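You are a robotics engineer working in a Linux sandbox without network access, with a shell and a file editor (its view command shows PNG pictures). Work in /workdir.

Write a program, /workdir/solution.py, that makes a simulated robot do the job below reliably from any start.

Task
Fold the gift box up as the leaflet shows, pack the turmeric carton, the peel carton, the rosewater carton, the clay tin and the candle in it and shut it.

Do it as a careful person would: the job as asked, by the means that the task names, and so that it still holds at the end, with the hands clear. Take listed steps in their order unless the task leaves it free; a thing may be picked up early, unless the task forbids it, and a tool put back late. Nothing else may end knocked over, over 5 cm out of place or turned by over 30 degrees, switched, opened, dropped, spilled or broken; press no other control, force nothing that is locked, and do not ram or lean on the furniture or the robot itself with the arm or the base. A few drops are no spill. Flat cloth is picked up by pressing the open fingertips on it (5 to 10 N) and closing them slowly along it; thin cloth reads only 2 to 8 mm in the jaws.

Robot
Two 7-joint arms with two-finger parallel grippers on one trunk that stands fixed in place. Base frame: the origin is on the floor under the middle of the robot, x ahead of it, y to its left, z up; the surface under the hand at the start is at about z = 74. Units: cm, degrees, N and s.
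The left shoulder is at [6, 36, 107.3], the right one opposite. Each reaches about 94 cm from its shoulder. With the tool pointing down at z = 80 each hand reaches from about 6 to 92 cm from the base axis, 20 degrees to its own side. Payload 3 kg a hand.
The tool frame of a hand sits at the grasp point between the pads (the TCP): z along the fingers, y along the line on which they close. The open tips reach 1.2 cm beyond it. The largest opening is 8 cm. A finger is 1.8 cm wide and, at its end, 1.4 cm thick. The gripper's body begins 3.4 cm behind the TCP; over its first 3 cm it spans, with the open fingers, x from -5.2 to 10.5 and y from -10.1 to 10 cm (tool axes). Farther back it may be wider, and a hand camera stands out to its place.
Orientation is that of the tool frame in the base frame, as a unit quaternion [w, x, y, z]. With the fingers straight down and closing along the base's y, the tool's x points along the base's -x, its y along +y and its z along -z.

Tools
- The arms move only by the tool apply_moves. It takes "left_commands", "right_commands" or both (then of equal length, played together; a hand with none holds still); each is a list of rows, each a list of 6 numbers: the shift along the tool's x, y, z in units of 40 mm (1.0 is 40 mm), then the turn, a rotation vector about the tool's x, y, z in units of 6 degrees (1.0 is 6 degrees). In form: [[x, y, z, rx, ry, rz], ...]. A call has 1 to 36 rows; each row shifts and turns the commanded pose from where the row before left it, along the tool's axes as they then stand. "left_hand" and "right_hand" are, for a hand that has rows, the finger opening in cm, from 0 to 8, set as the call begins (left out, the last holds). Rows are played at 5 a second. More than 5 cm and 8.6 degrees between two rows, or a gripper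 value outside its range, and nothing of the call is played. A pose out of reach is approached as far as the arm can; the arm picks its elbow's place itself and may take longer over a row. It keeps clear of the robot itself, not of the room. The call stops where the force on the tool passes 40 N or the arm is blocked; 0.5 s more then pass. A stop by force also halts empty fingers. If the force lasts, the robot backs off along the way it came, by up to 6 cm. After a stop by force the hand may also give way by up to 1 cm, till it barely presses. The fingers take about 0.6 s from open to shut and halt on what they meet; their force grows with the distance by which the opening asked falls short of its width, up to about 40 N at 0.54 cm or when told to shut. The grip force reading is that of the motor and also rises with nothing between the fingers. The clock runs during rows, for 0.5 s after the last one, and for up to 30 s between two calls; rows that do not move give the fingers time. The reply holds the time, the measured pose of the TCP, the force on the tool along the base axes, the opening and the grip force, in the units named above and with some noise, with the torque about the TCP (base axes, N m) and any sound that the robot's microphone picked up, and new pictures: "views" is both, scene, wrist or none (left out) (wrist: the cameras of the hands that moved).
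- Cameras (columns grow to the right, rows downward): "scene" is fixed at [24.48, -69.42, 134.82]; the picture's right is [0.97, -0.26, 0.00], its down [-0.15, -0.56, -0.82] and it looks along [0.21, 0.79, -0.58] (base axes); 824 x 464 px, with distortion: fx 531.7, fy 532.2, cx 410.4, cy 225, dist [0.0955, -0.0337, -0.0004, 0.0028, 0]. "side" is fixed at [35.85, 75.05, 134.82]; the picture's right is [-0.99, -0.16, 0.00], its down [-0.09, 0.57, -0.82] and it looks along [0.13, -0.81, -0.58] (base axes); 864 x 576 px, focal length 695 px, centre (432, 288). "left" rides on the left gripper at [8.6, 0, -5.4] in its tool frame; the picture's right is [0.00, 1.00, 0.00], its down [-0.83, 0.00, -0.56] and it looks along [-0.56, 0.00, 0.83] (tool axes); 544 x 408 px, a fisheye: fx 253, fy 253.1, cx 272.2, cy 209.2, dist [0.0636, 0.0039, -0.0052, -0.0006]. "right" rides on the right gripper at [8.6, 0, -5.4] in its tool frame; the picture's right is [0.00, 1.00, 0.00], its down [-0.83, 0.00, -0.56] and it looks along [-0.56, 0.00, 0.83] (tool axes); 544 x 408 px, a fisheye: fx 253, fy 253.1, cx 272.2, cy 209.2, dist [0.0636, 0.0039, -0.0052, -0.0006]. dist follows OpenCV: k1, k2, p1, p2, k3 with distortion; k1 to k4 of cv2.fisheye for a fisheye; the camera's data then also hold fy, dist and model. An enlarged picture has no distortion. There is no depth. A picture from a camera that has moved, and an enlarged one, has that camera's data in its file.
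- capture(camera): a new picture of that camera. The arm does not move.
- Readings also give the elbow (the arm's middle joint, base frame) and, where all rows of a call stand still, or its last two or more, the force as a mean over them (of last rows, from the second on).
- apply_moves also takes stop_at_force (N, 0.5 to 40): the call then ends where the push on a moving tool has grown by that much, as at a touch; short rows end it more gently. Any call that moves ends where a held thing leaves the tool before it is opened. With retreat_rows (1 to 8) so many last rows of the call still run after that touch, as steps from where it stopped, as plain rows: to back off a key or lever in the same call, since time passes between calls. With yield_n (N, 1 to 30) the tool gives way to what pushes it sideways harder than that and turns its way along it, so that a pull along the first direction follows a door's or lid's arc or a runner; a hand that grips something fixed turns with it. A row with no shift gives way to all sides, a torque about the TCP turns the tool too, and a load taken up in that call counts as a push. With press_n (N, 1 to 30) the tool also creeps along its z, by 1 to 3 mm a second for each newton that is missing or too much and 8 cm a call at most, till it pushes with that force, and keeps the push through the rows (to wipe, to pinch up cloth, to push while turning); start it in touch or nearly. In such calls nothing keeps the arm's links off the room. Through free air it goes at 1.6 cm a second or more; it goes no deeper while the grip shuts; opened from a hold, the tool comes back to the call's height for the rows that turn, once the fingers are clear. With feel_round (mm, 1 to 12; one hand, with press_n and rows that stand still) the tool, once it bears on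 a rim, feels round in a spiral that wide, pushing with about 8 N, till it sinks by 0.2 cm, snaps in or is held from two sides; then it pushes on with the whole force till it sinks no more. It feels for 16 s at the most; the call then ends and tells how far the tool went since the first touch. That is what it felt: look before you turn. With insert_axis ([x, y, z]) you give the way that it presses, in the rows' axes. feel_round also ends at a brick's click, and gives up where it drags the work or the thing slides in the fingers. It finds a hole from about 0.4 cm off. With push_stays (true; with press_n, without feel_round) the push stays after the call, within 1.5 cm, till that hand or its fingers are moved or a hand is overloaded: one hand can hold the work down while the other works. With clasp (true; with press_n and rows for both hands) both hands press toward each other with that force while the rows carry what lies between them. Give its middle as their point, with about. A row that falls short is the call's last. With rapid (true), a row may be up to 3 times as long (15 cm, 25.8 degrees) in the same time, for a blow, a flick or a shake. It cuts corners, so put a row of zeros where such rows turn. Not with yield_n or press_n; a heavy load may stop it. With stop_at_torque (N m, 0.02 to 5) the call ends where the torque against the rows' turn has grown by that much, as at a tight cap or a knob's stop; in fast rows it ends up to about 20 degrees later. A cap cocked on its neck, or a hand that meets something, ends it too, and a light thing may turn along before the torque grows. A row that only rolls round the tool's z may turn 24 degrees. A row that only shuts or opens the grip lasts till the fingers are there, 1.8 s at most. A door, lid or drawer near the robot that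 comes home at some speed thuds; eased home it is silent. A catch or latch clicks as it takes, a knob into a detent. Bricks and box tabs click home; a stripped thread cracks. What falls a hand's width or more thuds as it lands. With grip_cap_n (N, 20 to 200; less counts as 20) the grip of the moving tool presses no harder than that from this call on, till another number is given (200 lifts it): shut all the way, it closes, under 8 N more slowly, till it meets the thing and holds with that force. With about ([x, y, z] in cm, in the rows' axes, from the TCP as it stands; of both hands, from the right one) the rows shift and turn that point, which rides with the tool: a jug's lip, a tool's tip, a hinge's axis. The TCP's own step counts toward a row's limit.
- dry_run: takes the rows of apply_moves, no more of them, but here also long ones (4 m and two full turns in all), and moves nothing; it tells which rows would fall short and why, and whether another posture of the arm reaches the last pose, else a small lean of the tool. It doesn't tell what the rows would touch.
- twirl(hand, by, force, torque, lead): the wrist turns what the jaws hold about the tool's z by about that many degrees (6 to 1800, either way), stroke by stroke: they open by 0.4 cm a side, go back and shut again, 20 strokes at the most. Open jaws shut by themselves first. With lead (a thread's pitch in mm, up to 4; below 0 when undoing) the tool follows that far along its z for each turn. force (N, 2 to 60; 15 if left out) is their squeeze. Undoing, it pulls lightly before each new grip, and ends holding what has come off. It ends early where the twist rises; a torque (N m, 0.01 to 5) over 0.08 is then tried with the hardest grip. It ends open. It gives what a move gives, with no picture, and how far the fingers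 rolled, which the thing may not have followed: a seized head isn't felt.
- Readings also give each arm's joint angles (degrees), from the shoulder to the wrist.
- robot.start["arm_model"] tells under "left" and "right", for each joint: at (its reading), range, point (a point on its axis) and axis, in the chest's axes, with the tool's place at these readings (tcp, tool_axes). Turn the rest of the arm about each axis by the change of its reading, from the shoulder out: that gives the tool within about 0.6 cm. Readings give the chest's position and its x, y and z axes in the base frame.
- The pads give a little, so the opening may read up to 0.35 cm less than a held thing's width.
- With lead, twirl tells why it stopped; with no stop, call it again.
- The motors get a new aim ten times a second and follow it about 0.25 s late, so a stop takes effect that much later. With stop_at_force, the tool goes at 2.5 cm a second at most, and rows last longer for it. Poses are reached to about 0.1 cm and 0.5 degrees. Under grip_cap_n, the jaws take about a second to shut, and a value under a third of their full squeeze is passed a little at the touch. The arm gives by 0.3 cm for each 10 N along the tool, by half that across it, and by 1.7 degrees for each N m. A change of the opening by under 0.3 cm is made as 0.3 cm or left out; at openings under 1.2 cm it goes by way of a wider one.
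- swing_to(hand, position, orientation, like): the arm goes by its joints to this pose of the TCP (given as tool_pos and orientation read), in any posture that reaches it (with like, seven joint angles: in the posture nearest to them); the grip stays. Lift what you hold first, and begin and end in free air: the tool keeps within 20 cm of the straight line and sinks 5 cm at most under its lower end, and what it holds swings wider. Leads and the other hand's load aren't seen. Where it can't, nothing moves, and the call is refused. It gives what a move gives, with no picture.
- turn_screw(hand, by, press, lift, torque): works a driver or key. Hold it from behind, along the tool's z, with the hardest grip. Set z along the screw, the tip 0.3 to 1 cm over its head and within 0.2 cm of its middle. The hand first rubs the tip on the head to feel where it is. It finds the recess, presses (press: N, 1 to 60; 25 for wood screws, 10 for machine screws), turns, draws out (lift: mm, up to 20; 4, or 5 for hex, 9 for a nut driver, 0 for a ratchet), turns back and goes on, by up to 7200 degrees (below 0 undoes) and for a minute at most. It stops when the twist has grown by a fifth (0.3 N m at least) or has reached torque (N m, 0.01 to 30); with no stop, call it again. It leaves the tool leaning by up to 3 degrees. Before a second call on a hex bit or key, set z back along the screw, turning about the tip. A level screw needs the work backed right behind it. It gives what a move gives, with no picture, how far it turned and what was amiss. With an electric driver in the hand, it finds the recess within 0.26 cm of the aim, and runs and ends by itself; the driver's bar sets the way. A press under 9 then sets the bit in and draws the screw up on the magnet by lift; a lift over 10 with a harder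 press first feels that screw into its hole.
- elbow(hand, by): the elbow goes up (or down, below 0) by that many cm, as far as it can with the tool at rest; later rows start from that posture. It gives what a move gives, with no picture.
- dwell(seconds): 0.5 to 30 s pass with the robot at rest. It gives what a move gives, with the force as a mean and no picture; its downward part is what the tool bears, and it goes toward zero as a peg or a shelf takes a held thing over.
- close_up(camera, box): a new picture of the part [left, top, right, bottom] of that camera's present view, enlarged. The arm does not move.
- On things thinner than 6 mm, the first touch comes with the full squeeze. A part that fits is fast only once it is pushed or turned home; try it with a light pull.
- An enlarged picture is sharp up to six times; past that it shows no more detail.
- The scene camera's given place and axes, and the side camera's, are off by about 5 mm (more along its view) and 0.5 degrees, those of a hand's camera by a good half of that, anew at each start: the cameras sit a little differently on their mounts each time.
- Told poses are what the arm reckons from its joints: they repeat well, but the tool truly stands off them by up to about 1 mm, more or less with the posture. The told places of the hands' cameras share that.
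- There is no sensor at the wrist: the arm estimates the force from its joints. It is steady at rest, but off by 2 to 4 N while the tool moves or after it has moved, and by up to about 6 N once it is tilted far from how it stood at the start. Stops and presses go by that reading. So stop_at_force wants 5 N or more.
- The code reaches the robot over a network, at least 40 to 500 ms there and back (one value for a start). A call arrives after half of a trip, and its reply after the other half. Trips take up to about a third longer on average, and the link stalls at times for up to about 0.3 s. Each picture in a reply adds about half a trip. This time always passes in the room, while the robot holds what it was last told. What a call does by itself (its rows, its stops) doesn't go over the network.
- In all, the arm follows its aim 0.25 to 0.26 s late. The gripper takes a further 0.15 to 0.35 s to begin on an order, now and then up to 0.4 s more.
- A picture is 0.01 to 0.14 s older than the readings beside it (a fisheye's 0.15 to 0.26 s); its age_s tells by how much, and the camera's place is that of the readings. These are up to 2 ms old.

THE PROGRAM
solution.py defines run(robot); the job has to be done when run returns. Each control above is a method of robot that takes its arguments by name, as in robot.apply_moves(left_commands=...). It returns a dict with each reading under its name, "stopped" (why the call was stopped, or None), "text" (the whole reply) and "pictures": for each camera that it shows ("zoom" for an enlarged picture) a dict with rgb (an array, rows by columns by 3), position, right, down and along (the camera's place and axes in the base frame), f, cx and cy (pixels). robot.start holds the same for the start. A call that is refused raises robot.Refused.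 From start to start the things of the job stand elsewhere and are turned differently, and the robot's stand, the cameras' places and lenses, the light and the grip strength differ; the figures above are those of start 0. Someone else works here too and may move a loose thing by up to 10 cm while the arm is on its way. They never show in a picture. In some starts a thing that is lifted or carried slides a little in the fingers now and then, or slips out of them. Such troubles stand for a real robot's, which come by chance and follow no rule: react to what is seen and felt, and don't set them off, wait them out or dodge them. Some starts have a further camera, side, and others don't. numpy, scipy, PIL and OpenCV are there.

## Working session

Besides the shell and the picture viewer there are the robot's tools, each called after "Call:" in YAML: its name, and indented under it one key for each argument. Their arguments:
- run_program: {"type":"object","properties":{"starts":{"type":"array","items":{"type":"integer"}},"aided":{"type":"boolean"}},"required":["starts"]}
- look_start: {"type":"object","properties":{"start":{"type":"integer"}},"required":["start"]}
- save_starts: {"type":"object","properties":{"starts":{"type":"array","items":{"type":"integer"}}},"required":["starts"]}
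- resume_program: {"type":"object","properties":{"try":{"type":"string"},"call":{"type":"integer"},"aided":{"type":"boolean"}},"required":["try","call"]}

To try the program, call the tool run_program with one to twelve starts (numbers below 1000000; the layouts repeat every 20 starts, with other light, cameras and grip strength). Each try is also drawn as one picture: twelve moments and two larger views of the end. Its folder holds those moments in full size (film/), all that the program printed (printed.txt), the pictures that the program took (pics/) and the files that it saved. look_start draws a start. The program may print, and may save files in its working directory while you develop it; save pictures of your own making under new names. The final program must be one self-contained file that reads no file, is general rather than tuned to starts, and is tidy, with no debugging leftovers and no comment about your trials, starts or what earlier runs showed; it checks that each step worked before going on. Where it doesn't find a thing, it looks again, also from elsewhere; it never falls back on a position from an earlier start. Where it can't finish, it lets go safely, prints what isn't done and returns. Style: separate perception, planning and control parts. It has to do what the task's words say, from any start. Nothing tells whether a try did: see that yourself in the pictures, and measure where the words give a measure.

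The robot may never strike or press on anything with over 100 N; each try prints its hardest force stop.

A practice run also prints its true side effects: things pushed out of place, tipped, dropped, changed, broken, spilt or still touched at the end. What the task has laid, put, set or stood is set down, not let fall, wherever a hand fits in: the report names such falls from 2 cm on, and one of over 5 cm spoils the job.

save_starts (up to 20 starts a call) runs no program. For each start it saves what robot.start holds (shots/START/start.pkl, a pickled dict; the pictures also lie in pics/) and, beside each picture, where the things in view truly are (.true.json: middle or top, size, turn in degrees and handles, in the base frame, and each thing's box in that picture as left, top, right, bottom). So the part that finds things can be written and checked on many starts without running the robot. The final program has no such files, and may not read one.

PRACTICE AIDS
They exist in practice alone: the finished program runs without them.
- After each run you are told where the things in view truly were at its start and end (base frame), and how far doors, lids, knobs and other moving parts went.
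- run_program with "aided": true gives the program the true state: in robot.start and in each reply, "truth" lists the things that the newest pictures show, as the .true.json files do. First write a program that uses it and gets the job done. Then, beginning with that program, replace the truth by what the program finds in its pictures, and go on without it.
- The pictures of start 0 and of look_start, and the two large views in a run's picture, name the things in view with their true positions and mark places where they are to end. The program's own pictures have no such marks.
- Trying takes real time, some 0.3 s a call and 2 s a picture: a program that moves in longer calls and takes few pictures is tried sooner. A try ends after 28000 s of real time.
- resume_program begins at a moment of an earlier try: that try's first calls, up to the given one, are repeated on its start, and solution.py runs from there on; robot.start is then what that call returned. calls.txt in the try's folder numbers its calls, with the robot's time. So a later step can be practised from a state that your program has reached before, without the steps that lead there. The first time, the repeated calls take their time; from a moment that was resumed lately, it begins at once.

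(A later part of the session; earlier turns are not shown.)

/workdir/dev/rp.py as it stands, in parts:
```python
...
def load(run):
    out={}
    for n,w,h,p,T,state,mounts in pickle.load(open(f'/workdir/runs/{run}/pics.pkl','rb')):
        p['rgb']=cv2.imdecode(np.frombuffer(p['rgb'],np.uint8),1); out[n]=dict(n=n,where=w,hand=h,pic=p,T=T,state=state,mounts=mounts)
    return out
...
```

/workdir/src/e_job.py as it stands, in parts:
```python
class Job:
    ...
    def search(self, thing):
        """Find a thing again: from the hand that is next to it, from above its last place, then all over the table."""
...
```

Call:
run_program:
  starts: [16,19,22,23,31,37]
  aided: true

```text
start 16: the program ran to its end; ended at 1013 s after 407 calls; force stops 1, the hardest at 40 N; side effects: none; picture: runs/068_start16/film.png
truly, at the start (base frame, cm): gift box middle [41.1, 9.4, 74.1], turned -102.0 degrees; turmeric carton middle [49.4, 37.4, 74.9], turned 19.0 degrees; gift box inside top [41.2, 9.4, 74.3], turned -102.0 degrees; peel carton middle [65.0, 25.5, 74.9], turned 26.0 degrees; rosewater carton middle [33.4, 36.3, 74.9], turned 172.0 degrees; clay tin middle [42.1, -9.8, 74.8], turned -178.0 degrees; candle middle [63.1, -18.9, 74.8], turned -71.0 degrees; gift box right side middle [39.0, -1.0, 74.1], turned to -0.0 degrees (shut 90.0, open 0.0); gift box right back ear middle [48.5, -2.9, 74.1], turned to 0.0 degrees (shut 90.0, open 0.0); gift box right front ear middle [29.2, 1.1, 74.1], turned to -0.0 degrees (shut 90.0, open 0.0); gift box back wall middle [50.7, 7.4, 74.1], turned to -0.0 degrees (shut 90.0, open 0.0); gift box right lid wing middle [58.2, -3.8, 74.1], turned to 0.0 degrees (shut 90.0, open 0.0); gift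 box front wall middle [31.5, 11.4, 74.1], turned to -0.0 degrees (shut 90.0, open 0.0); gift box left side middle [43.2, 19.8, 74.1], turned to -0.0 degrees (shut 90.0, open 0.0); gift box wall top middle [28.8, 11.9, 74.1], turned to -0.0 degrees (shut 90.0, open 0.0); gift box left front ear middle [33.4, 21.7, 74.1], turned to -0.0 degrees (shut 90.0, open 0.0)
truly, at the end (base frame, cm): gift box middle [45.1, 2.0, 74.1], turned -108.0 degrees; turmeric carton middle [43.5, 5.6, 75.2], turned -18.0 degrees; gift box inside top [45.3, 1.9, 74.3], turned -108.0 degrees; peel carton middle [49.3, 3.8, 75.2], turned -18.0 degrees; rosewater carton middle [44.8, -1.1, 75.2], turned 72.0 degrees; clay tin middle [41.2, 0.2, 75.1], turned 115.0 degrees; candle middle [48.5, -2.2, 75.1], turned -130.0 degrees; gift box left lid wing middle [47.8, 9.1, 77.3], turned to 92.8 degrees (shut 90.0, open 0.0); gift box left side middle [47.6, 9.8, 76.6], turned to 89.2 degrees (shut 90.0, open 0.0); gift box left front ear middle [39.9, 9.2, 76.6], turned to 89.6 degrees (shut 90.0, open 0.0); gift box right lid wing middle [43.2, -5.3, 77.3], turned to 93.6 degrees (shut 90.0, open 0.0); gift box right back ear middle [50.2, -5.4, 76.6], turned to 89.4 degrees (shut 90.0, open 0.0); gift box right side middle [42.6, -5.8, 76.6], turned to 89.5 degrees (shut 90.0, open 0.0); gift box wall top middle [38.3, 4.2, 79.0], turned to 87.1 degrees (shut 90.0, open 0.0); gift box lid middle [45.8, 1.8, 79.1], turned to 91.3 degrees (shut 90.0, open 0.0); gift box left back ear middle [53.5, 5.1, 76.6], turned to 89.4 degrees (shut 90.0, open 0.0)
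truly, parts that move: gift box right side turns from 90 (shut) to 0 (open) degrees: -0 at the start, -0 to 152.5 on the way, 89.5 at the end; gift box right back ear turns from 90 (shut) to 0 (open) degrees: 0 at the start, -51.2 to 146.9 on the way, 89.4 at the end; gift box right front ear turns from 90 (shut) to 0 (open) degrees: -0 at the start, -51.2 to 149.2 on the way, 89.6 at the end; gift box back wall turns from 90 (shut) to 0 (open) degrees: -0 at the start, -0.1 to 38.7 on the way, 37.5 at the end; gift box right lid wing turns from 90 (shut) to 0 (open) degrees: 0 at the start, 0 to 160.5 on the way, 93.6 at the end; gift box front wall turns from 90 (shut) to 0 (open) degrees: -0 at the start, -0 to 90.6 on the way, 89.4 at the end; gift box left side turns from 90 (shut) to 0 (open) degrees: -0 at the start, -0 to 150 on the way, 89.2 at the end; gift box wall top turns from 90 (shut) to 0 (open) degrees: -0 at the start, -0 to 97.8 on the way, 87.1 at the end
  [240] let go: a move was cut short (stopped in row 2 (left hand): the force on the tool passed its limit at 40 N (the readings are from after the stop); the commanded pose is now the measured one)
The box is folded, packed and shut.
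calls 407 time 1012.6

start 19: the program ran to its end; ended at 1057 s after 379 calls; force stops 0; side effects: none; picture: runs/068_start19/film.png
truly, at the start (base frame, cm): gift box middle [38.5, -4.2, 74.1], turned -73.0 degrees; turmeric carton middle [57.7, 22.1, 74.9], turned -98.0 degrees; gift box inside top [38.7, -4.2, 74.3], turned -73.0 degrees; peel carton middle [41.5, 16.8, 74.9], turned -24.0 degrees; rosewater carton middle [28.4, 13.1, 74.9], turned 50.0 degrees; clay tin middle [44.5, -23.9, 74.8], turned -59.0 degrees; candle middle [68.1, -19.4, 74.8], turned 71.0 degrees; gift box left lid wing middle [54.2, 10.6, 74.1], turned to 0.0 degrees (shut 90.0, open 0.0); gift box lid flap middle [65.2, 4.1, 74.1], turned to 0.0 degrees (shut 90.0, open 0.0); dish lid middle [52.5, 43.5, 75.4], turned -90.0 degrees; gift box left back ear middle [44.7, 8.7, 74.1], turned to 0.0 degrees (shut 90.0, open 0.0); gift box lid middle [56.7, 1.5, 74.1], turned to 0.0 degrees (shut 90.0, open 0.0); box leaflet middle [84.2, -11.5, 87.3], turned -94.0 degrees; gift box right back ear middle [51.0, -11.4, 74.1], turned to 0.0 degrees (shut 90.0, open 0.0); gift box right lid wing middle [59.9, -7.5, 74.1], turned to 0.0 degrees (shut 90.0, open 0.0); loofah pad middle [42.5, 40.5, 74.5], turned -90.0 degrees
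truly, at the end (base frame, cm): gift box middle [45.0, 1.8, 74.1], turned -108.0 degrees; turmeric carton middle [43.4, 5.6, 75.2], turned -18.0 degrees; gift box inside top [45.1, 1.8, 74.3], turned -108.0 degrees; peel carton middle [49.2, 3.8, 75.2], turned -18.0 degrees; rosewater carton middle [44.6, -1.1, 75.2], turned 72.0 degrees; clay tin middle [41.0, 0.3, 75.1], turned -127.0 degrees; candle middle [48.1, -2.1, 75.1], turned 1.0 degrees; gift box left lid wing middle [47.6, 8.9, 77.4], turned to 93.5 degrees (shut 90.0, open 0.0); gift box left side middle [47.5, 9.6, 76.6], turned to 89.9 degrees (shut 90.0, open 0.0); loofah pad middle [42.5, 40.5, 74.5], turned -90.0 degrees; gift box left front ear middle [39.8, 9.0, 76.6], turned to 89.6 degrees (shut 90.0, open 0.0); gift box right lid wing middle [43.0, -5.5, 77.4], turned to 92.7 degrees (shut 90.0, open 0.0); gift box right back ear middle [50.1, -5.6, 76.6], turned to 89.4 degrees (shut 90.0, open 0.0); dish lid middle [52.5, 43.5, 75.4], turned -90.0 degrees; gift box right side middle [42.5, -6.0, 76.6], turned to 89.6 degrees (shut 90.0, open 0.0); gift box wall top middle [38.2, 4.0, 79.0], turned to 84.5 degrees (shut 90.0, open 0.0)
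truly, parts that move: gift box left lid wing turns from 90 (shut) to 0 (open) degrees: 0 at the start, 0 to 159.7 on the way, 93.5 at the end; gift box lid flap turns from 90 (shut) to 0 (open) degrees: 0 at the start, 0 to 104.9 on the way, 88.4 at the end; gift box left back ear turns from 90 (shut) to 0 (open) degrees: 0 at the start, -42.9 to 148.4 on the way, 89.4 at the end; gift box lid turns from 90 (shut) to 0 (open) degrees: 0 at the start, -0.1 to 90.8 on the way, 90.8 at the end; gift box right back ear turns from 90 (shut) to 0 (open) degrees: 0 at the start, -50 to 147 on the way, 89.4 at the end; gift box right lid wing turns from 90 (shut) to 0 (open) degrees: 0 at the start, 0 to 158.8 on the way, 92.7 at the end; gift box right side turns from 90 (shut) to 0 (open) degrees: -0 at the start, -0 to 152.1 on the way, 89.6 at the end; gift box right front ear turns from 90 (shut) to 0 (open) degrees: -0 at the start, -50.1 to 148.5 on the way, 89.6 at the end
The box is folded, packed and shut.
calls 379 time 1056.7

start 22: the program ran to its end; ended at 1012 s after 429 calls; force stops 0; side effects: none; picture: runs/068_start22/film.png
truly, at the start (base frame, cm): gift box middle [51.6, -3.4, 74.1], turned 102.0 degrees; turmeric carton middle [31.6, 9.7, 74.9], turned 36.0 degrees; gift box inside top [51.4, -3.4, 74.3], turned 102.0 degrees; peel carton middle [32.9, 19.5, 74.9], turned -126.0 degrees; rosewater carton middle [47.5, 27.4, 74.9], turned 63.0 degrees; clay tin middle [40.5, -24.0, 74.8], turned 122.0 degrees; candle middle [52.4, -22.4, 74.8], turned -10.0 degrees; gift box left side middle [53.8, -13.7, 74.1], turned to -0.0 degrees (shut 90.0, open 0.0); gift box left front ear middle [63.6, -11.6, 74.1], turned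 to -0.0 degrees (shut 90.0, open 0.0); gift box left back ear middle [44.2, -15.7, 74.1], turned to 0.0 degrees (shut 90.0, open 0.0); gift box front wall middle [61.2, -1.3, 74.1], turned to -0.0 degrees (shut 90.0, open 0.0); gift box back wall middle [42.0, -5.4, 74.1], turned to -0.0 degrees (shut 90.0, open 0.0); gift box wall top middle [63.9, -0.8, 74.1], turned to -0.0 degrees (shut 90.0, open 0.0); gift box left lid wing middle [34.6, -16.7, 74.1], turned to 0.0 degrees (shut 90.0, open 0.0); gift box inner wall middle [66.5, -0.2, 74.1], turned to 0.0 degrees (shut 90.0, open 0.0); gift box right front ear middle [59.2, 9.0, 74.1], turned to -0.0 degrees (shut 90.0, open 0.0)
truly, at the end (base frame, cm): gift box middle [45.0, 2.1, 74.1], turned -108.0 degrees; turmeric carton middle [43.6, 5.7, 75.2], turned -18.0 degrees; gift box inside top [45.1, 2.0, 74.3], turned -108.0 degrees; peel carton middle [49.1, 3.8, 75.2], turned -18.0 degrees; rosewater carton middle [44.6, -1.0, 75.2], turned 72.0 degrees; clay tin middle [41.0, 0.3, 75.1], turned 57.0 degrees; candle middle [48.3, -2.1, 75.1], turned -79.0 degrees; gift box left lid wing middle [47.7, 9.2, 77.4], turned to 94.8 degrees (shut 90.0, open 0.0); gift box left side middle [47.5, 9.8, 76.6], turned to 90.0 degrees (shut 90.0, open 0.0); gift box left front ear middle [39.9, 9.3, 76.5], turned to 89.6 degrees (shut 90.0, open 0.0); gift box right lid wing middle [43.0, -5.3, 77.4], turned to 92.9 degrees (shut 90.0, open 0.0); gift box right back ear middle [50.0, -5.3, 76.6], turned to 89.4 degrees (shut 90.0, open 0.0); gift box right side middle [42.5, -5.7, 76.6], turned to 89.6 degrees (shut 90.0, open 0.0); gift box wall top middle [38.2, 4.3, 79.0], turned to 85.9 degrees (shut 90.0,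 open 0.0); gift box lid middle [45.7, 1.9, 79.2], turned to 90.6 degrees (shut 90.0, open 0.0); gift box left back ear middle [53.4, 5.1, 76.5], turned to 89.4 degrees (shut 90.0, open 0.0)
truly, parts that move: gift box left side turns from 90 (shut) to 0 (open) degrees: -0 at the start, -0 to 151.2 on the way, 90 at the end; gift box left front ear turns from 90 (shut) to 0 (open) degrees: -0 at the start, -46.4 to 148.7 on the way, 89.6 at the end; gift box left back ear turns from 90 (shut) to 0 (open) degrees: 0 at the start, -46.4 to 147.1 on the way, 89.4 at the end; gift box front wall turns from 90 (shut) to 0 (open) degrees: -0 at the start, -0 to 90.4 on the way, 89.4 at the end; gift box back wall turns from 90 (shut) to 0 (open) degrees: -0 at the start, -0.3 to 38.6 on the way, 38.1 at the end; gift box wall top turns from 90 (shut) to 0 (open) degrees: -0 at the start, -0 to 97.5 on the way, 85.9 at the end; gift box left lid wing turns from 90 (shut) to 0 (open) degrees: 0 at the start, 0 to 162.8 on the way, 94.8 at the end; gift box inner wall turns from 90 (shut) to 0 (open) degrees: 0 at the start, 0 to 109.3 on the way, 93.2 at the end
The box is folded, packed and shut.
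calls 429 time 1012.1

start 23: the program ran to its end; ended at 895 s after 374 calls; force stops 0; side effects: none; picture: runs/068_start23/film.png
truly, at the start (base frame, cm): gift box middle [45.1, -0.8, 74.1], turned -96.0 degrees; turmeric carton middle [51.7, 15.2, 74.9], turned -16.0 degrees; gift box inside top [45.3, -0.8, 74.3], turned -96.0 degrees; peel carton middle [40.9, 24.1, 74.9], turned 159.0 degrees; rosewater carton middle [50.3, 22.2, 74.9], turned 11.0 degrees; clay tin middle [43.6, -24.2, 74.8], turned 99.0 degrees; candle middle [56.2, -21.9, 74.8], turned -135.0 degrees; gift box right back ear middle [53.8, -12.2, 74.1], turned to 0.0 degrees (shut 90.0, open 0.0); gift box right side middle [44.1, -11.3, 74.1], turned to -0.0 degrees (shut 90.0, open 0.0); gift box right lid wing middle [63.5, -12.2, 74.1], turned to 0.0 degrees (shut 90.0, open 0.0); gift box back wall middle [54.9, -1.7, 74.1], turned to -0.0 degrees (shut 90.0, open 0.0); gift box left back ear middle [55.9, 8.8, 74.1], turned to 0.0 degrees (shut 90.0, open 0.0); gift box right front ear middle [34.2, -10.3, 74.1], turned to -0.0 degrees (shut 90.0, open 0.0); gift box left side middle [46.2, 9.8, 74.1], turned to -0.0 degrees (shut 90.0, open 0.0); gift box lid middle [64.2, -2.7, 74.1], turned to 0.0 degrees (shut 90.0, open 0.0); gift box left lid wing middle [65.4, 6.8, 74.1], turned to 0.0 degrees (shut 90.0, open 0.0)
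truly, at the end (base frame, cm): gift box middle [45.0, 2.1, 74.1], turned -108.0 degrees; turmeric carton middle [43.4, 5.6, 75.2], turned -18.0 degrees; gift box inside top [45.2, 2.0, 74.3], turned -108.0 degrees; peel carton middle [49.2, 3.9, 75.2], turned 162.0 degrees; rosewater carton middle [44.7, -1.1, 75.2], turned -108.0 degrees; clay tin middle [41.0, 0.3, 75.1], turned 31.0 degrees; gift box left lid wing middle [47.7, 9.2, 77.4], turned to 92.5 degrees (shut 90.0, open 0.0); gift box left side middle [47.5, 9.8, 76.6], turned to 90.4 degrees (shut 90.0, open 0.0); gift box left front ear middle [39.9, 9.2, 76.5], turned to 89.6 degrees (shut 90.0, open 0.0); gift box right lid wing middle [43.1, -5.3, 77.4], turned to 93.6 degrees (shut 90.0, open 0.0); gift box right back ear middle [50.1, -5.3, 76.6], turned to 89.4 degrees (shut 90.0, open 0.0); gift box right side middle [42.5, -5.7, 76.6], turned to 89.5 degrees (shut 90.0, open 0.0); gift box wall top middle [38.3, 4.2, 79.0], turned to 87.9 degrees (shut 90.0, open 0.0); gift box lid middle [45.7, 1.9, 79.2], turned to 90.9 degrees (shut 90.0, open 0.0); gift box left back ear middle [53.4, 5.1, 76.5], turned to 89.4 degrees (shut 90.0, open 0.0); gift box lid flap middle [39.1, 4.0, 77.4], turned to 88.3 degrees (shut 90.0, open 0.0)
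truly, parts that move: gift box right back ear turns from 90 (shut) to 0 (open) degrees: 0 at the start, -43.9 to 148.5 on the way, 89.4 at the end; gift box right side turns from 90 (shut) to 0 (open) degrees: -0 at the start, -0 to 150.5 on the way, 89.5 at the end; gift box right lid wing turns from 90 (shut) to 0 (open) degrees: 0 at the start, 0 to 161.2 on the way, 93.6 at the end; gift box back wall turns from 90 (shut) to 0 (open) degrees: -0 at the start, -0.7 to 38.6 on the way, 38.2 at the end; gift box left back ear turns from 90 (shut) to 0 (open) degrees: 0 at the start, -46.3 to 147.9 on the way, 89.4 at the end; gift box right front ear turns from 90 (shut) to 0 (open) degrees: -0 at the start, -43.9 to 149.3 on the way, 89.6 at the end; gift box left side turns from 90 (shut) to 0 (open) degrees: -0 at the start, -0 to 151.1 on the way, 90.4 at the end; gift box lid turns from 90 (shut) to 0 (open) degrees: 0 at the start, -0.2 to 91 on the way, 90.9 at the end
The box is folded, packed and shut.
calls 374 time 894.5

start 31: the program ran to its end; ended at 977 s after 363 calls; force stops 0; side effects: kit soap was dropped, not set down; turmeric carton was let fall 5 cm into its place; picture: runs/068_start31/film.png
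truly, at the start (base frame, cm): gift box middle [46.8, 5.5, 74.1], turned -84.0 degrees; turmeric carton middle [50.7, 40.5, 74.9], turned 95.0 degrees; gift box inside top [47.0, 5.5, 74.3], turned -84.0 degrees; peel carton middle [49.1, 24.5, 74.9], turned 35.0 degrees; rosewater carton middle [63.1, 26.4, 74.9], turned 26.0 degrees; clay tin middle [28.8, -12.1, 74.8], turned 10.0 degrees; candle middle [51.6, -18.2, 74.8], turned -148.0 degrees; gift box left back ear middle [55.5, 17.0, 74.1], turned to 0.0 degrees (shut 90.0, open 0.0); gift box right side middle [47.8, -5.0, 74.1], turned to -0.0 degrees (shut 90.0, open 0.0); gift box left lid wing middle [65.2, 16.9, 74.1], turned to 0.0 degrees (shut 90.0, open 0.0); gift box right back ear middle [57.6, -4.0, 74.1], turned to 0.0 degrees (shut 90.0, open 0.0); gift box left side middle [45.7, 16.0, 74.1], turned to -0.0 degrees (shut 90.0, open 0.0); gift box right front ear middle [37.9, -6.0, 74.1], turned to -0.0 degrees (shut 90.0, open 0.0); gift box back wall middle [56.6, 6.5, 74.1], turned to -0.0 degrees (shut 90.0, open 0.0); gift box right lid wing middle [67.1, -2.0, 74.1], turned to 0.0 degrees (shut 90.0, open 0.0); gift box front wall middle [37.0, 4.5, 74.1], turned to -0.0 degrees (shut 90.0, open 0.0)
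truly, at the end (base frame, cm): gift box middle [45.0, 2.0, 74.1], turned -108.0 degrees; turmeric carton middle [46.1, 12.7, 75.8], turned 177.0 degrees; gift box inside top [45.2, 1.9, 74.3], turned -108.0 degrees; peel carton middle [49.1, 24.5, 74.9], turned 35.0 degrees; rosewater carton middle [63.1, 26.4, 74.9], turned 26.0 degrees; clay tin middle [38.0, -21.8, 74.8], turned 10.0 degrees; candle middle [52.1, -22.9, 74.8], turned -148.0 degrees; gift box left side middle [47.5, 9.8, 76.6], turned to 89.0 degrees (shut 90.0, open 0.0); gift box left front ear middle [39.9, 9.2, 76.6], turned to 89.6 degrees (shut 90.0, open 0.0); gift box wall top middle [38.2, 4.2, 79.0], turned to 83.6 degrees (shut 90.0, open 0.0); gift box left back ear middle [53.6, 5.0, 76.6], turned to 85.5 degrees (shut 90.0, open 0.0); gift box inner wall middle [38.6, 4.1, 76.7], turned to 95.5 degrees (shut 90.0, open 0.0); gift box left lid wing middle [62.5, 4.3, 82.8], turned to 95.2 degrees (shut 90.0, open 0.0); gift box front wall middle [37.9, 4.3, 76.6], turned to 89.4 degrees (shut 90.0, open 0.0); gift box right lid wing middle [57.8, -10.1, 82.8], turned to 94.3 degrees (shut 90.0, open 0.0); gift box right front ear middle [36.6, -0.9, 76.6], turned to 89.6 degrees (shut 90.0, open 0.0)
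truly, parts that move: gift box left back ear turns from 90 (shut) to 0 (open) degrees: 0 at the start, -42.4 to 147.6 on the way, 85.5 at the end; gift box right side turns from 90 (shut) to 0 (open) degrees: -0 at the start, -0 to 150.3 on the way, 89 at the end; gift box left lid wing turns from 90 (shut) to 0 (open) degrees: 0 at the start, 0 to 160.8 on the way, 95.2 at the end; gift box right back ear turns from 90 (shut) to 0 (open) degrees: 0 at the start, -43.1 to 147.6 on the way, 86 at the end; gift box left side turns from 90 (shut) to 0 (open) degrees: -0 at the start, -0 to 150.1 on the way, 89 at the end; gift box right front ear turns from 90 (shut) to 0 (open) degrees: -0 at the start, -43.1 to 150.2 on the way, 89.6 at the end; gift box back wall turns from 90 (shut) to 0 (open) degrees: -0 at the start, -0.4 to 37.9 on the way, 37 at the end; gift box right lid wing turns from 90 (shut) to 0 (open) degrees: 0 at the start, 0 to 161.3 on the way, 94.3 at the end
  [309] let go: a move was cut short (stopped in row 10 (left hand): the held thing left the tool; the commanded pose is now the measured one)
  [315] let go: the turmeric carton has been moved
  [321] let go: the turmeric carton has been moved
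  [327] let go: the turmeric carton has been moved
  [333] let go: the turmeric carton has been moved
  [340] let go: the turmeric carton has been moved
  [346] let go: the turmeric carton has been moved
  [352] let go: the turmeric carton has been moved
  [359] let go: the turmeric carton has been moved
  [363] let go: packing the turmeric carton: the turmeric carton has been moved
Stopped: packing the turmeric carton: the turmeric carton has been moved. Not done: pack the turmeric carton; pack the peel carton; pack the rosewater carton; pack the clay tin; pack the candle; check the packed box; shut the lid; take the hands away
calls 363 time None

start 37: the program ran to its end; ended at 958 s after 403 calls; force stops 0; side effects: none; picture: runs/068_start37/film.png
truly, at the start (base frame, cm): gift box middle [43.4, 4.7, 74.1], turned -124.0 degrees; turmeric carton middle [26.0, 17.1, 74.9], turned -137.0 degrees; gift box inside top [43.5, 4.6, 74.3], turned -124.0 degrees; peel carton middle [32.1, 30.0, 74.9], turned 98.0 degrees; rosewater carton middle [58.2, 23.2, 74.9], turned 151.0 degrees; clay tin middle [44.2, -16.4, 74.8], turned 165.0 degrees; candle middle [59.4, -25.9, 74.8], turned 177.0 degrees; gift box right lid wing middle [54.0, -14.1, 74.1], turned to 0.0 degrees (shut 90.0, open 0.0); gift box lid flap middle [66.4, -11.1, 74.1], turned to 0.0 degrees (shut 90.0, open 0.0); gift box lid middle [59.1, -6.1, 74.1], turned to 0.0 degrees (shut 90.0, open 0.0); gift box right back ear middle [45.5, -9.5, 74.1], turned to 0.0 degrees (shut 90.0, open 0.0); gift box back wall middle [51.5, -0.9, 74.1], turned to -0.0 degrees (shut 90.0, open 0.0); gift box left lid wing middle [64.8, 1.5, 74.1], turned to 0.0 degrees (shut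 90.0, open 0.0); dish lid middle [52.5, 53.5, 75.4], turned -90.0 degrees; loofah pad middle [42.5, 50.5, 74.5], turned -90.0 degrees; box leaflet middle [86.9, 0.0, 87.3], turned -90.0 degrees
truly, at the end (base frame, cm): gift box middle [45.1, 2.2, 74.1], turned -108.0 degrees; turmeric carton middle [43.5, 5.7, 75.2], turned -18.0 degrees; gift box inside top [45.3, 2.1, 74.3], turned -108.0 degrees; peel carton middle [49.3, 3.9, 75.2], turned 162.0 degrees; rosewater carton middle [44.8, -1.0, 75.2], turned 72.0 degrees; clay tin middle [41.2, 0.3, 75.1], turned 96.0 degrees; candle middle [48.5, -2.1, 75.1], turned 112.0 degrees; gift box left lid wing middle [47.8, 9.3, 77.4], turned to 92.3 degrees (shut 90.0, open 0.0); gift box left side middle [47.6, 10.0, 76.6], turned to 89.2 degrees (shut 90.0, open 0.0); gift box left front ear middle [40.0, 9.4, 76.6], turned to 89.6 degrees (shut 90.0, open 0.0); gift box right lid wing middle [43.1, -5.2, 77.4], turned to 93.1 degrees (shut 90.0, open 0.0); gift box right back ear middle [50.2, -5.2, 76.6], turned to 89.4 degrees (shut 90.0, open 0.0); gift box right side middle [42.6, -5.6, 76.6], turned to 89.1 degrees (shut 90.0, open 0.0); gift box wall top middle [38.4, 4.4, 79.0], turned to 87.0 degrees (shut 90.0, open 0.0); gift box lid middle [45.8, 2.0, 79.3], turned to 90.3 degrees (shut 90.0, open 0.0); gift box left back ear middle [53.6, 5.2, 76.6], turned to 89.4 degrees (shut 90.0, open 0.0)
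truly, parts that move: gift box right lid wing turns from 90 (shut) to 0 (open) degrees: 0 at the start, 0 to 159.7 on the way, 93.1 at the end; gift box lid flap turns from 90 (shut) to 0 (open) degrees: 0 at the start, 0 to 104.2 on the way, 88.8 at the end; gift box lid turns from 90 (shut) to 0 (open) degrees: 0 at the start, -0.1 to 90.3 on the way, 90.3 at the end; gift box right back ear turns from 90 (shut) to 0 (open) degrees: 0 at the start, -41.9 to 147.8 on the way, 89.4 at the end; gift box back wall turns from 90 (shut) to 0 (open) degrees: -0 at the start, -0.5 to 38.4 on the way, 37.9 at the end; gift box left lid wing turns from 90 (shut) to 0 (open) degrees: 0 at the start, 0 to 158.2 on the way, 92.3 at the end; gift box left front ear turns from 90 (shut) to 0 (open) degrees: -0 at the start, -44.7 to 148.1 on the way, 89.6 at the end; gift box left side turns from 90 (shut) to 0 (open) degrees: -0 at the start, -0 to 150.7 on the way, 89.2 at the end
  [315] let go: the peel carton has been moved
The box is folded, packed and shut.
calls 403 time 957.4
```

```bash
cd /workdir; ./lg 068_start31 298 325 | cut -c1-260; ./lg 068_start16 228 246 | cut -c1-260; ls runs/068_start31/pics | tail -22
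```

```text
[298 834s] clear_hand:1184 R t(7.89 -27.71 21.82) e(-.06 -.02 0) F(1 1 0) o7.99 |
[299 838s] swivel:1036 L t(4.13 15.02 21.82) e(0 .04 -.01) F(-0 -0 2) o7.97 |
[300 841s] pick:1211 L t(-6.51 38.56 4.59) e(.01 .01 -.06) F(-0 1 1) o7.97 |
   THING turmeric carton True (50.8 40.5 95.0) err(.09 .04)0
[302 843s] pick:1217 L t(-6.41 38.39 2.60) e(0 -.05 -.05) F(-0 2 0) o5.21 |
[303 845s] pick:1218 L t(-6.37 38.43 .66) e(.04 -.01 .01) F(-1 -0 1) o4.92 |
[304 848s] pick:1219 L t(-6.38 38.43 .67) e(.03 -.01 .02) F(-0 -0 1) o3.48 |
[305 850s] holding:1231 L t(-6.42 38.42 3.26) e(-.01 -.02 .01) F(-0 0 -1) o3.48 | turmeric(50.8 40.6 77.5)y95t0
[306 853s] put_in:1278 L t(-.92 18.99 3.47) e(0 -.02 -.03) F(-1 1 1) o3.48 | turmeric(49.9 20.3 77.2)y162t1
   STAYED True .0s misfit 003
[308 857s] set_down:1246 L t(-2.16 7.36 8.18) e(.52 4.31 1.03) F(-1 0 -0) o2.14 | turmeric(46.1 12.7 75.8)y177t90 stopped in row 10 (left hand): the held thing left the tool
[309 859s] holding:1234 L t(-2.15 7.39 8.18) e(0 .02 0) F(-1 1 0) o0.0 |
   LETGO Failed('a move was cut short (stopped in row 10 (left hand): the held thing left the tool
[310 862s] let_go:1105 L t(-2.19 7.41 13.22) e(-.02 .03 .04) F(-0 -0 -0) o1.49 |
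   THING turmeric carton False
[312 867s] search:1200 L t(-3.12 10.26 20.83) e(-.03 .04 .03) F(-0 0 0) o7.99 |
   THING turmeric carton True (46.3 12.2 -.0) err(.16 -.54)3
[314 872s] pick:1211 L t(-2.00 10.09 4.73) e(-.06 .05 .08) F(-1 1 1) o7.99 |
   THING turmeric carton False
   LETGO Failed('the turmeric carton has been moved')
[316 876s] let_go:1105 L t(-2.00 10.13 9.81) e(-.02 .03 .08) F(-1 -1 -2) o7.99 |
   THING turmeric carton False
[318 881s] search:1200 L t(-2.92 12.93 20.82) e(-.05 .03 .02) F(-1 0 -1) o7.99 |
   THING turmeric carton True (46.2 12.0 -2.0) err(.08 -.66)1
[320 886s] pick:1211 L t(-2.03 9.94 4.68) e(-.05 .02 .03) F(-2 -1 2) o7.99 |
   THING turmeric carton False
   LETGO Failed('the turmeric carton has been moved')
[322 889s] let_go:1105 L t(-2.06 9.99 9.68) e(-.04 .05 0) F(-0 1 -0) o7.99 |
   THING turmeric carton False
[324 894s] search:1200 L t(-2.94 12.84 20.90) e(-.04 .07 .10) F(-0 -0 -2) o7.99 |
   THING turmeric carton True (46.2 12.1 -1.9) err(.10 -.64)1
[228 594s] push_over:1318 L t(21.25 10.59 5.37) e(.06 -.09 .02) F(1 1 -2) o0.0 | lw=94
[229 597s] look_at_box:1086 L t(11.12 15.76 21.85) e(.16 .04 .02) F(-0 1 -1) o8.0 R t(14.32 -15.64 21.88) e(.06 -.03 .05) F(1 2 1) o7.97 |
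[230 598s] look_at_box:1086 L t(10.99 15.68 21.83) e(.02 -.03 0) F(-0 2 -2) o8.0 |
   SEE .1s box(35.2 -1.0 -6.2) err(.02 0)-.2 misfit 000 fw=89/89 wt=63/88 iw=98/91 ls=90/89 lfe=86/90 lbe=88/85 lw=95/94 rs=92/90 rfe=82/90 rbe=88/85
[233 600s] swivel:1036 L t(10.99 15.68 21.84) e(.02 -.03 .01) F(1 2 -2) o8.0 |
[234 603s] hold_down:1290 L t(15.22 4.22 3.55) e(0 0 .02) F(1 2 0) o8.0 |
   STAYED True .0s misfit 002
[236 606s] hold_down:1292 L t(15.32 4.20 .71) e(.08 -.02 .69) F(-4 5 16) o7.9 |
[237 611s] lift_edge:1297 R t(21.33 -9.11 2.17) e(.05 -.04 .01) F(0 1 0) o6.46 |
[238 615s] lift_edge:1299 R t(21.38 -8.47 .20) e(.08 -.48 .09) F(-1 -14 5) o6.59 |
[239 618s] lift_edge:1303 R t(21.34 -8.21 1.39) e(.15 -.47 -.20) F(4 -10 -2) o6.59 | box(35.3 -1.0 74.2)y-6t0 rw=15
[240 619s] lift_edge:1304 R t(21.29 -8.22 1.43) e(.10 .98 -.16) F(0 0 1) o6.46 | rw=0 stopped in row 2 (left hand): passed its limit at 40 N
   LETGO Failed('a move was cut short (stopped in row 2 (left hand): passed its limit at 40 N
[241 621s] let_go:1105 L t(15.62 5.56 5.57) e(.03 .03 -.03) F(1 2 -1) o8.0 |
[242 624s] let_go:1105 R t(21.34 -8.48 6.37) e(.03 -.02 -.05) F(2 1 0) o7.97 |
[243 629s] look_at_box:1086 L t(11.05 15.67 21.82) e(.13 .06 -.01) F(1 2 -2) o8.0 R t(14.25 -15.76 21.80) e(.03 -.04 -.03) F(0 0 0) o7.97 |
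   SEE .7s box(35.4 -1.0 -5.8) err(.07 .02)0.2 misfit 000 fw=89/89 wt=63/88 iw=98/91 ls=91/89 lfe=86/90 lbe=88/85 lw=95/94 rs=91/90 rfe=82/90 rbe=89/85
[246 631s] swivel:1036 L t(10.91 15.59 21.83) e(-.01 -.02 0) F(1 3 -1) o8.0 |
397_left.json
397_left.png
399_left.json
399_left.png
401_left.json
401_left.png
403_left.json
403_left.png
405_left.json
405_left.png
407_left.json
407_left.png
409_left.json
409_left.png
412_left.json
412_left.png
415_left.json
415_left.png
417_left.json
417_left.png
419_left.json
419_left.png
```

View /workdir/runs/068_start31/film.png

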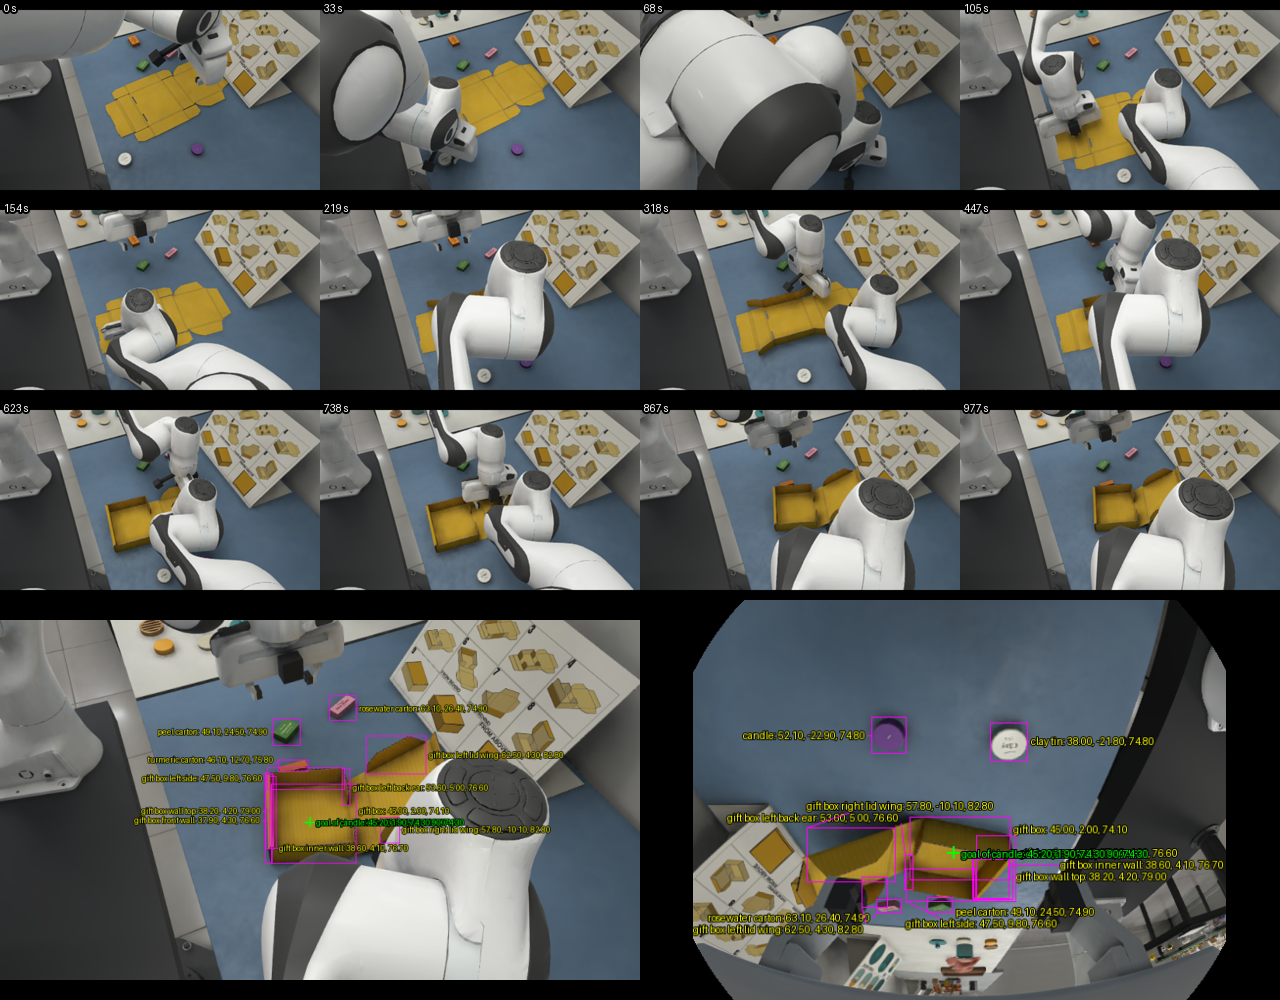

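```bash
cd /workdir && cat > dev/slides.py <<'EOF'
import re,sys,glob
H={'turmeric':.9,'peel':.9,'rosewater':.9,'clay':.85,'candle':.8}
for f in sorted(glob.glob('/workdir/runs/0[5-9]*_start*/log.txt')+glob.glob('/workdir/runs/1*_start*/log.txt')):
    out=[]; n=0
    for l in open(f):
        m=re.match(r'\[(\d+) \d+s\] (holding|set_down|put_in|pick):(\d+)\S* ([LR]) t\((\S+) (\S+) (\S+)\).*?o([\d.]+) \|.*?(turmeric|peel|rosewater|clay|candle)\((\S+) (\S+) (\S+)\)y\S+t(\d+)',l)
        if m and m[2]!='pick':
            d=float(m[12])-74-H[m[9]]-(float(m[7])-.65); n+=m[2]=='holding'
            if (abs(d)>.2 and float(m[7])>1.5) or 'left the tool' in l or int(m[13])>3: out.append(f"{m[1]}:{m[2]}:{m[9]} z{float(m[7]):.1f} d{d:.1f} t{m[13]}"+(' SLIP'+re.search(r'row (\d+)',l)[1] if 'left the tool' in l else ''))
    if n: print(f.split('/')[3],n,*out,sep=' | ')
EOF
python3 dev/slides.py
```

```text
062_start0 | 7
062_start1 | 7 | 281:set_down:turmeric z8.2 d-7.6 t0 SLIP6 | 328:set_down:rosewater z7.2 d-0.4 t1 | 356:set_down:candle z7.2 d-0.3 t0
062_start4 | 8 | 296:put_in:turmeric z3.5 d-0.2 t0
062_start5 | 9
062_start6 | 2
062_start7 | 7 | 299:put_in:turmeric z3.5 d-0.4 t1 | 301:set_down:turmeric z7.1 d-0.4 t1
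064_start10 | 7
064_start11 | 2
064_start13 | 5
064_start14 | 7 | 315:set_down:clay z3.3 d-0.2 t0
064_start8 | 10
064_start9 | 8
068_start16 | 8
068_start19 | 8 | 316:set_down:peel z7.4 d-6.4 t0
068_start22 | 9
068_start23 | 7 | 310:set_down:peel z7.4 d-6.4 t0
068_start31 | 3 | 306:put_in:turmeric z3.5 d-0.5 t1 | 308:set_down:turmeric z8.2 d-6.6 t90 SLIP10
068_start37 | 9
```

```bash
cd /workdir && python3 - <<'EOF'
import cv2,glob,numpy as np
fs=sorted(glob.glob('runs/068_start31/pics/*_left.png'))
print([f.split('/')[-1] for f in fs[-28:]])
import pickle
P=pickle.load(open('runs/068_start31/pics.pkl','rb'))
ims=[cv2.imdecode(np.frombuffer(p[3]['rgb'],np.uint8),1)[...,::-1] for p in P if p[0] in (301,311,313,315)]
cv2.imwrite('v/a.png',np.vstack([np.hstack(ims[:2]),np.hstack(ims[2:])]))
EOF
```

```text
['349_left.png', '354_left.png', '364_left.png', '367_left.png', '369_left.png', '371_left.png', '373_left.png', '375_left.png', '377_left.png', '379_left.png', '381_left.png', '383_left.png', '385_left.png', '387_left.png', '390_left.png', '392_left.png', '395_left.png', '397_left.png', '399_left.png', '401_left.png', '403_left.png', '405_left.png', '407_left.png', '409_left.png', '412_left.png', '415_left.png', '417_left.png', '419_left.png']
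```

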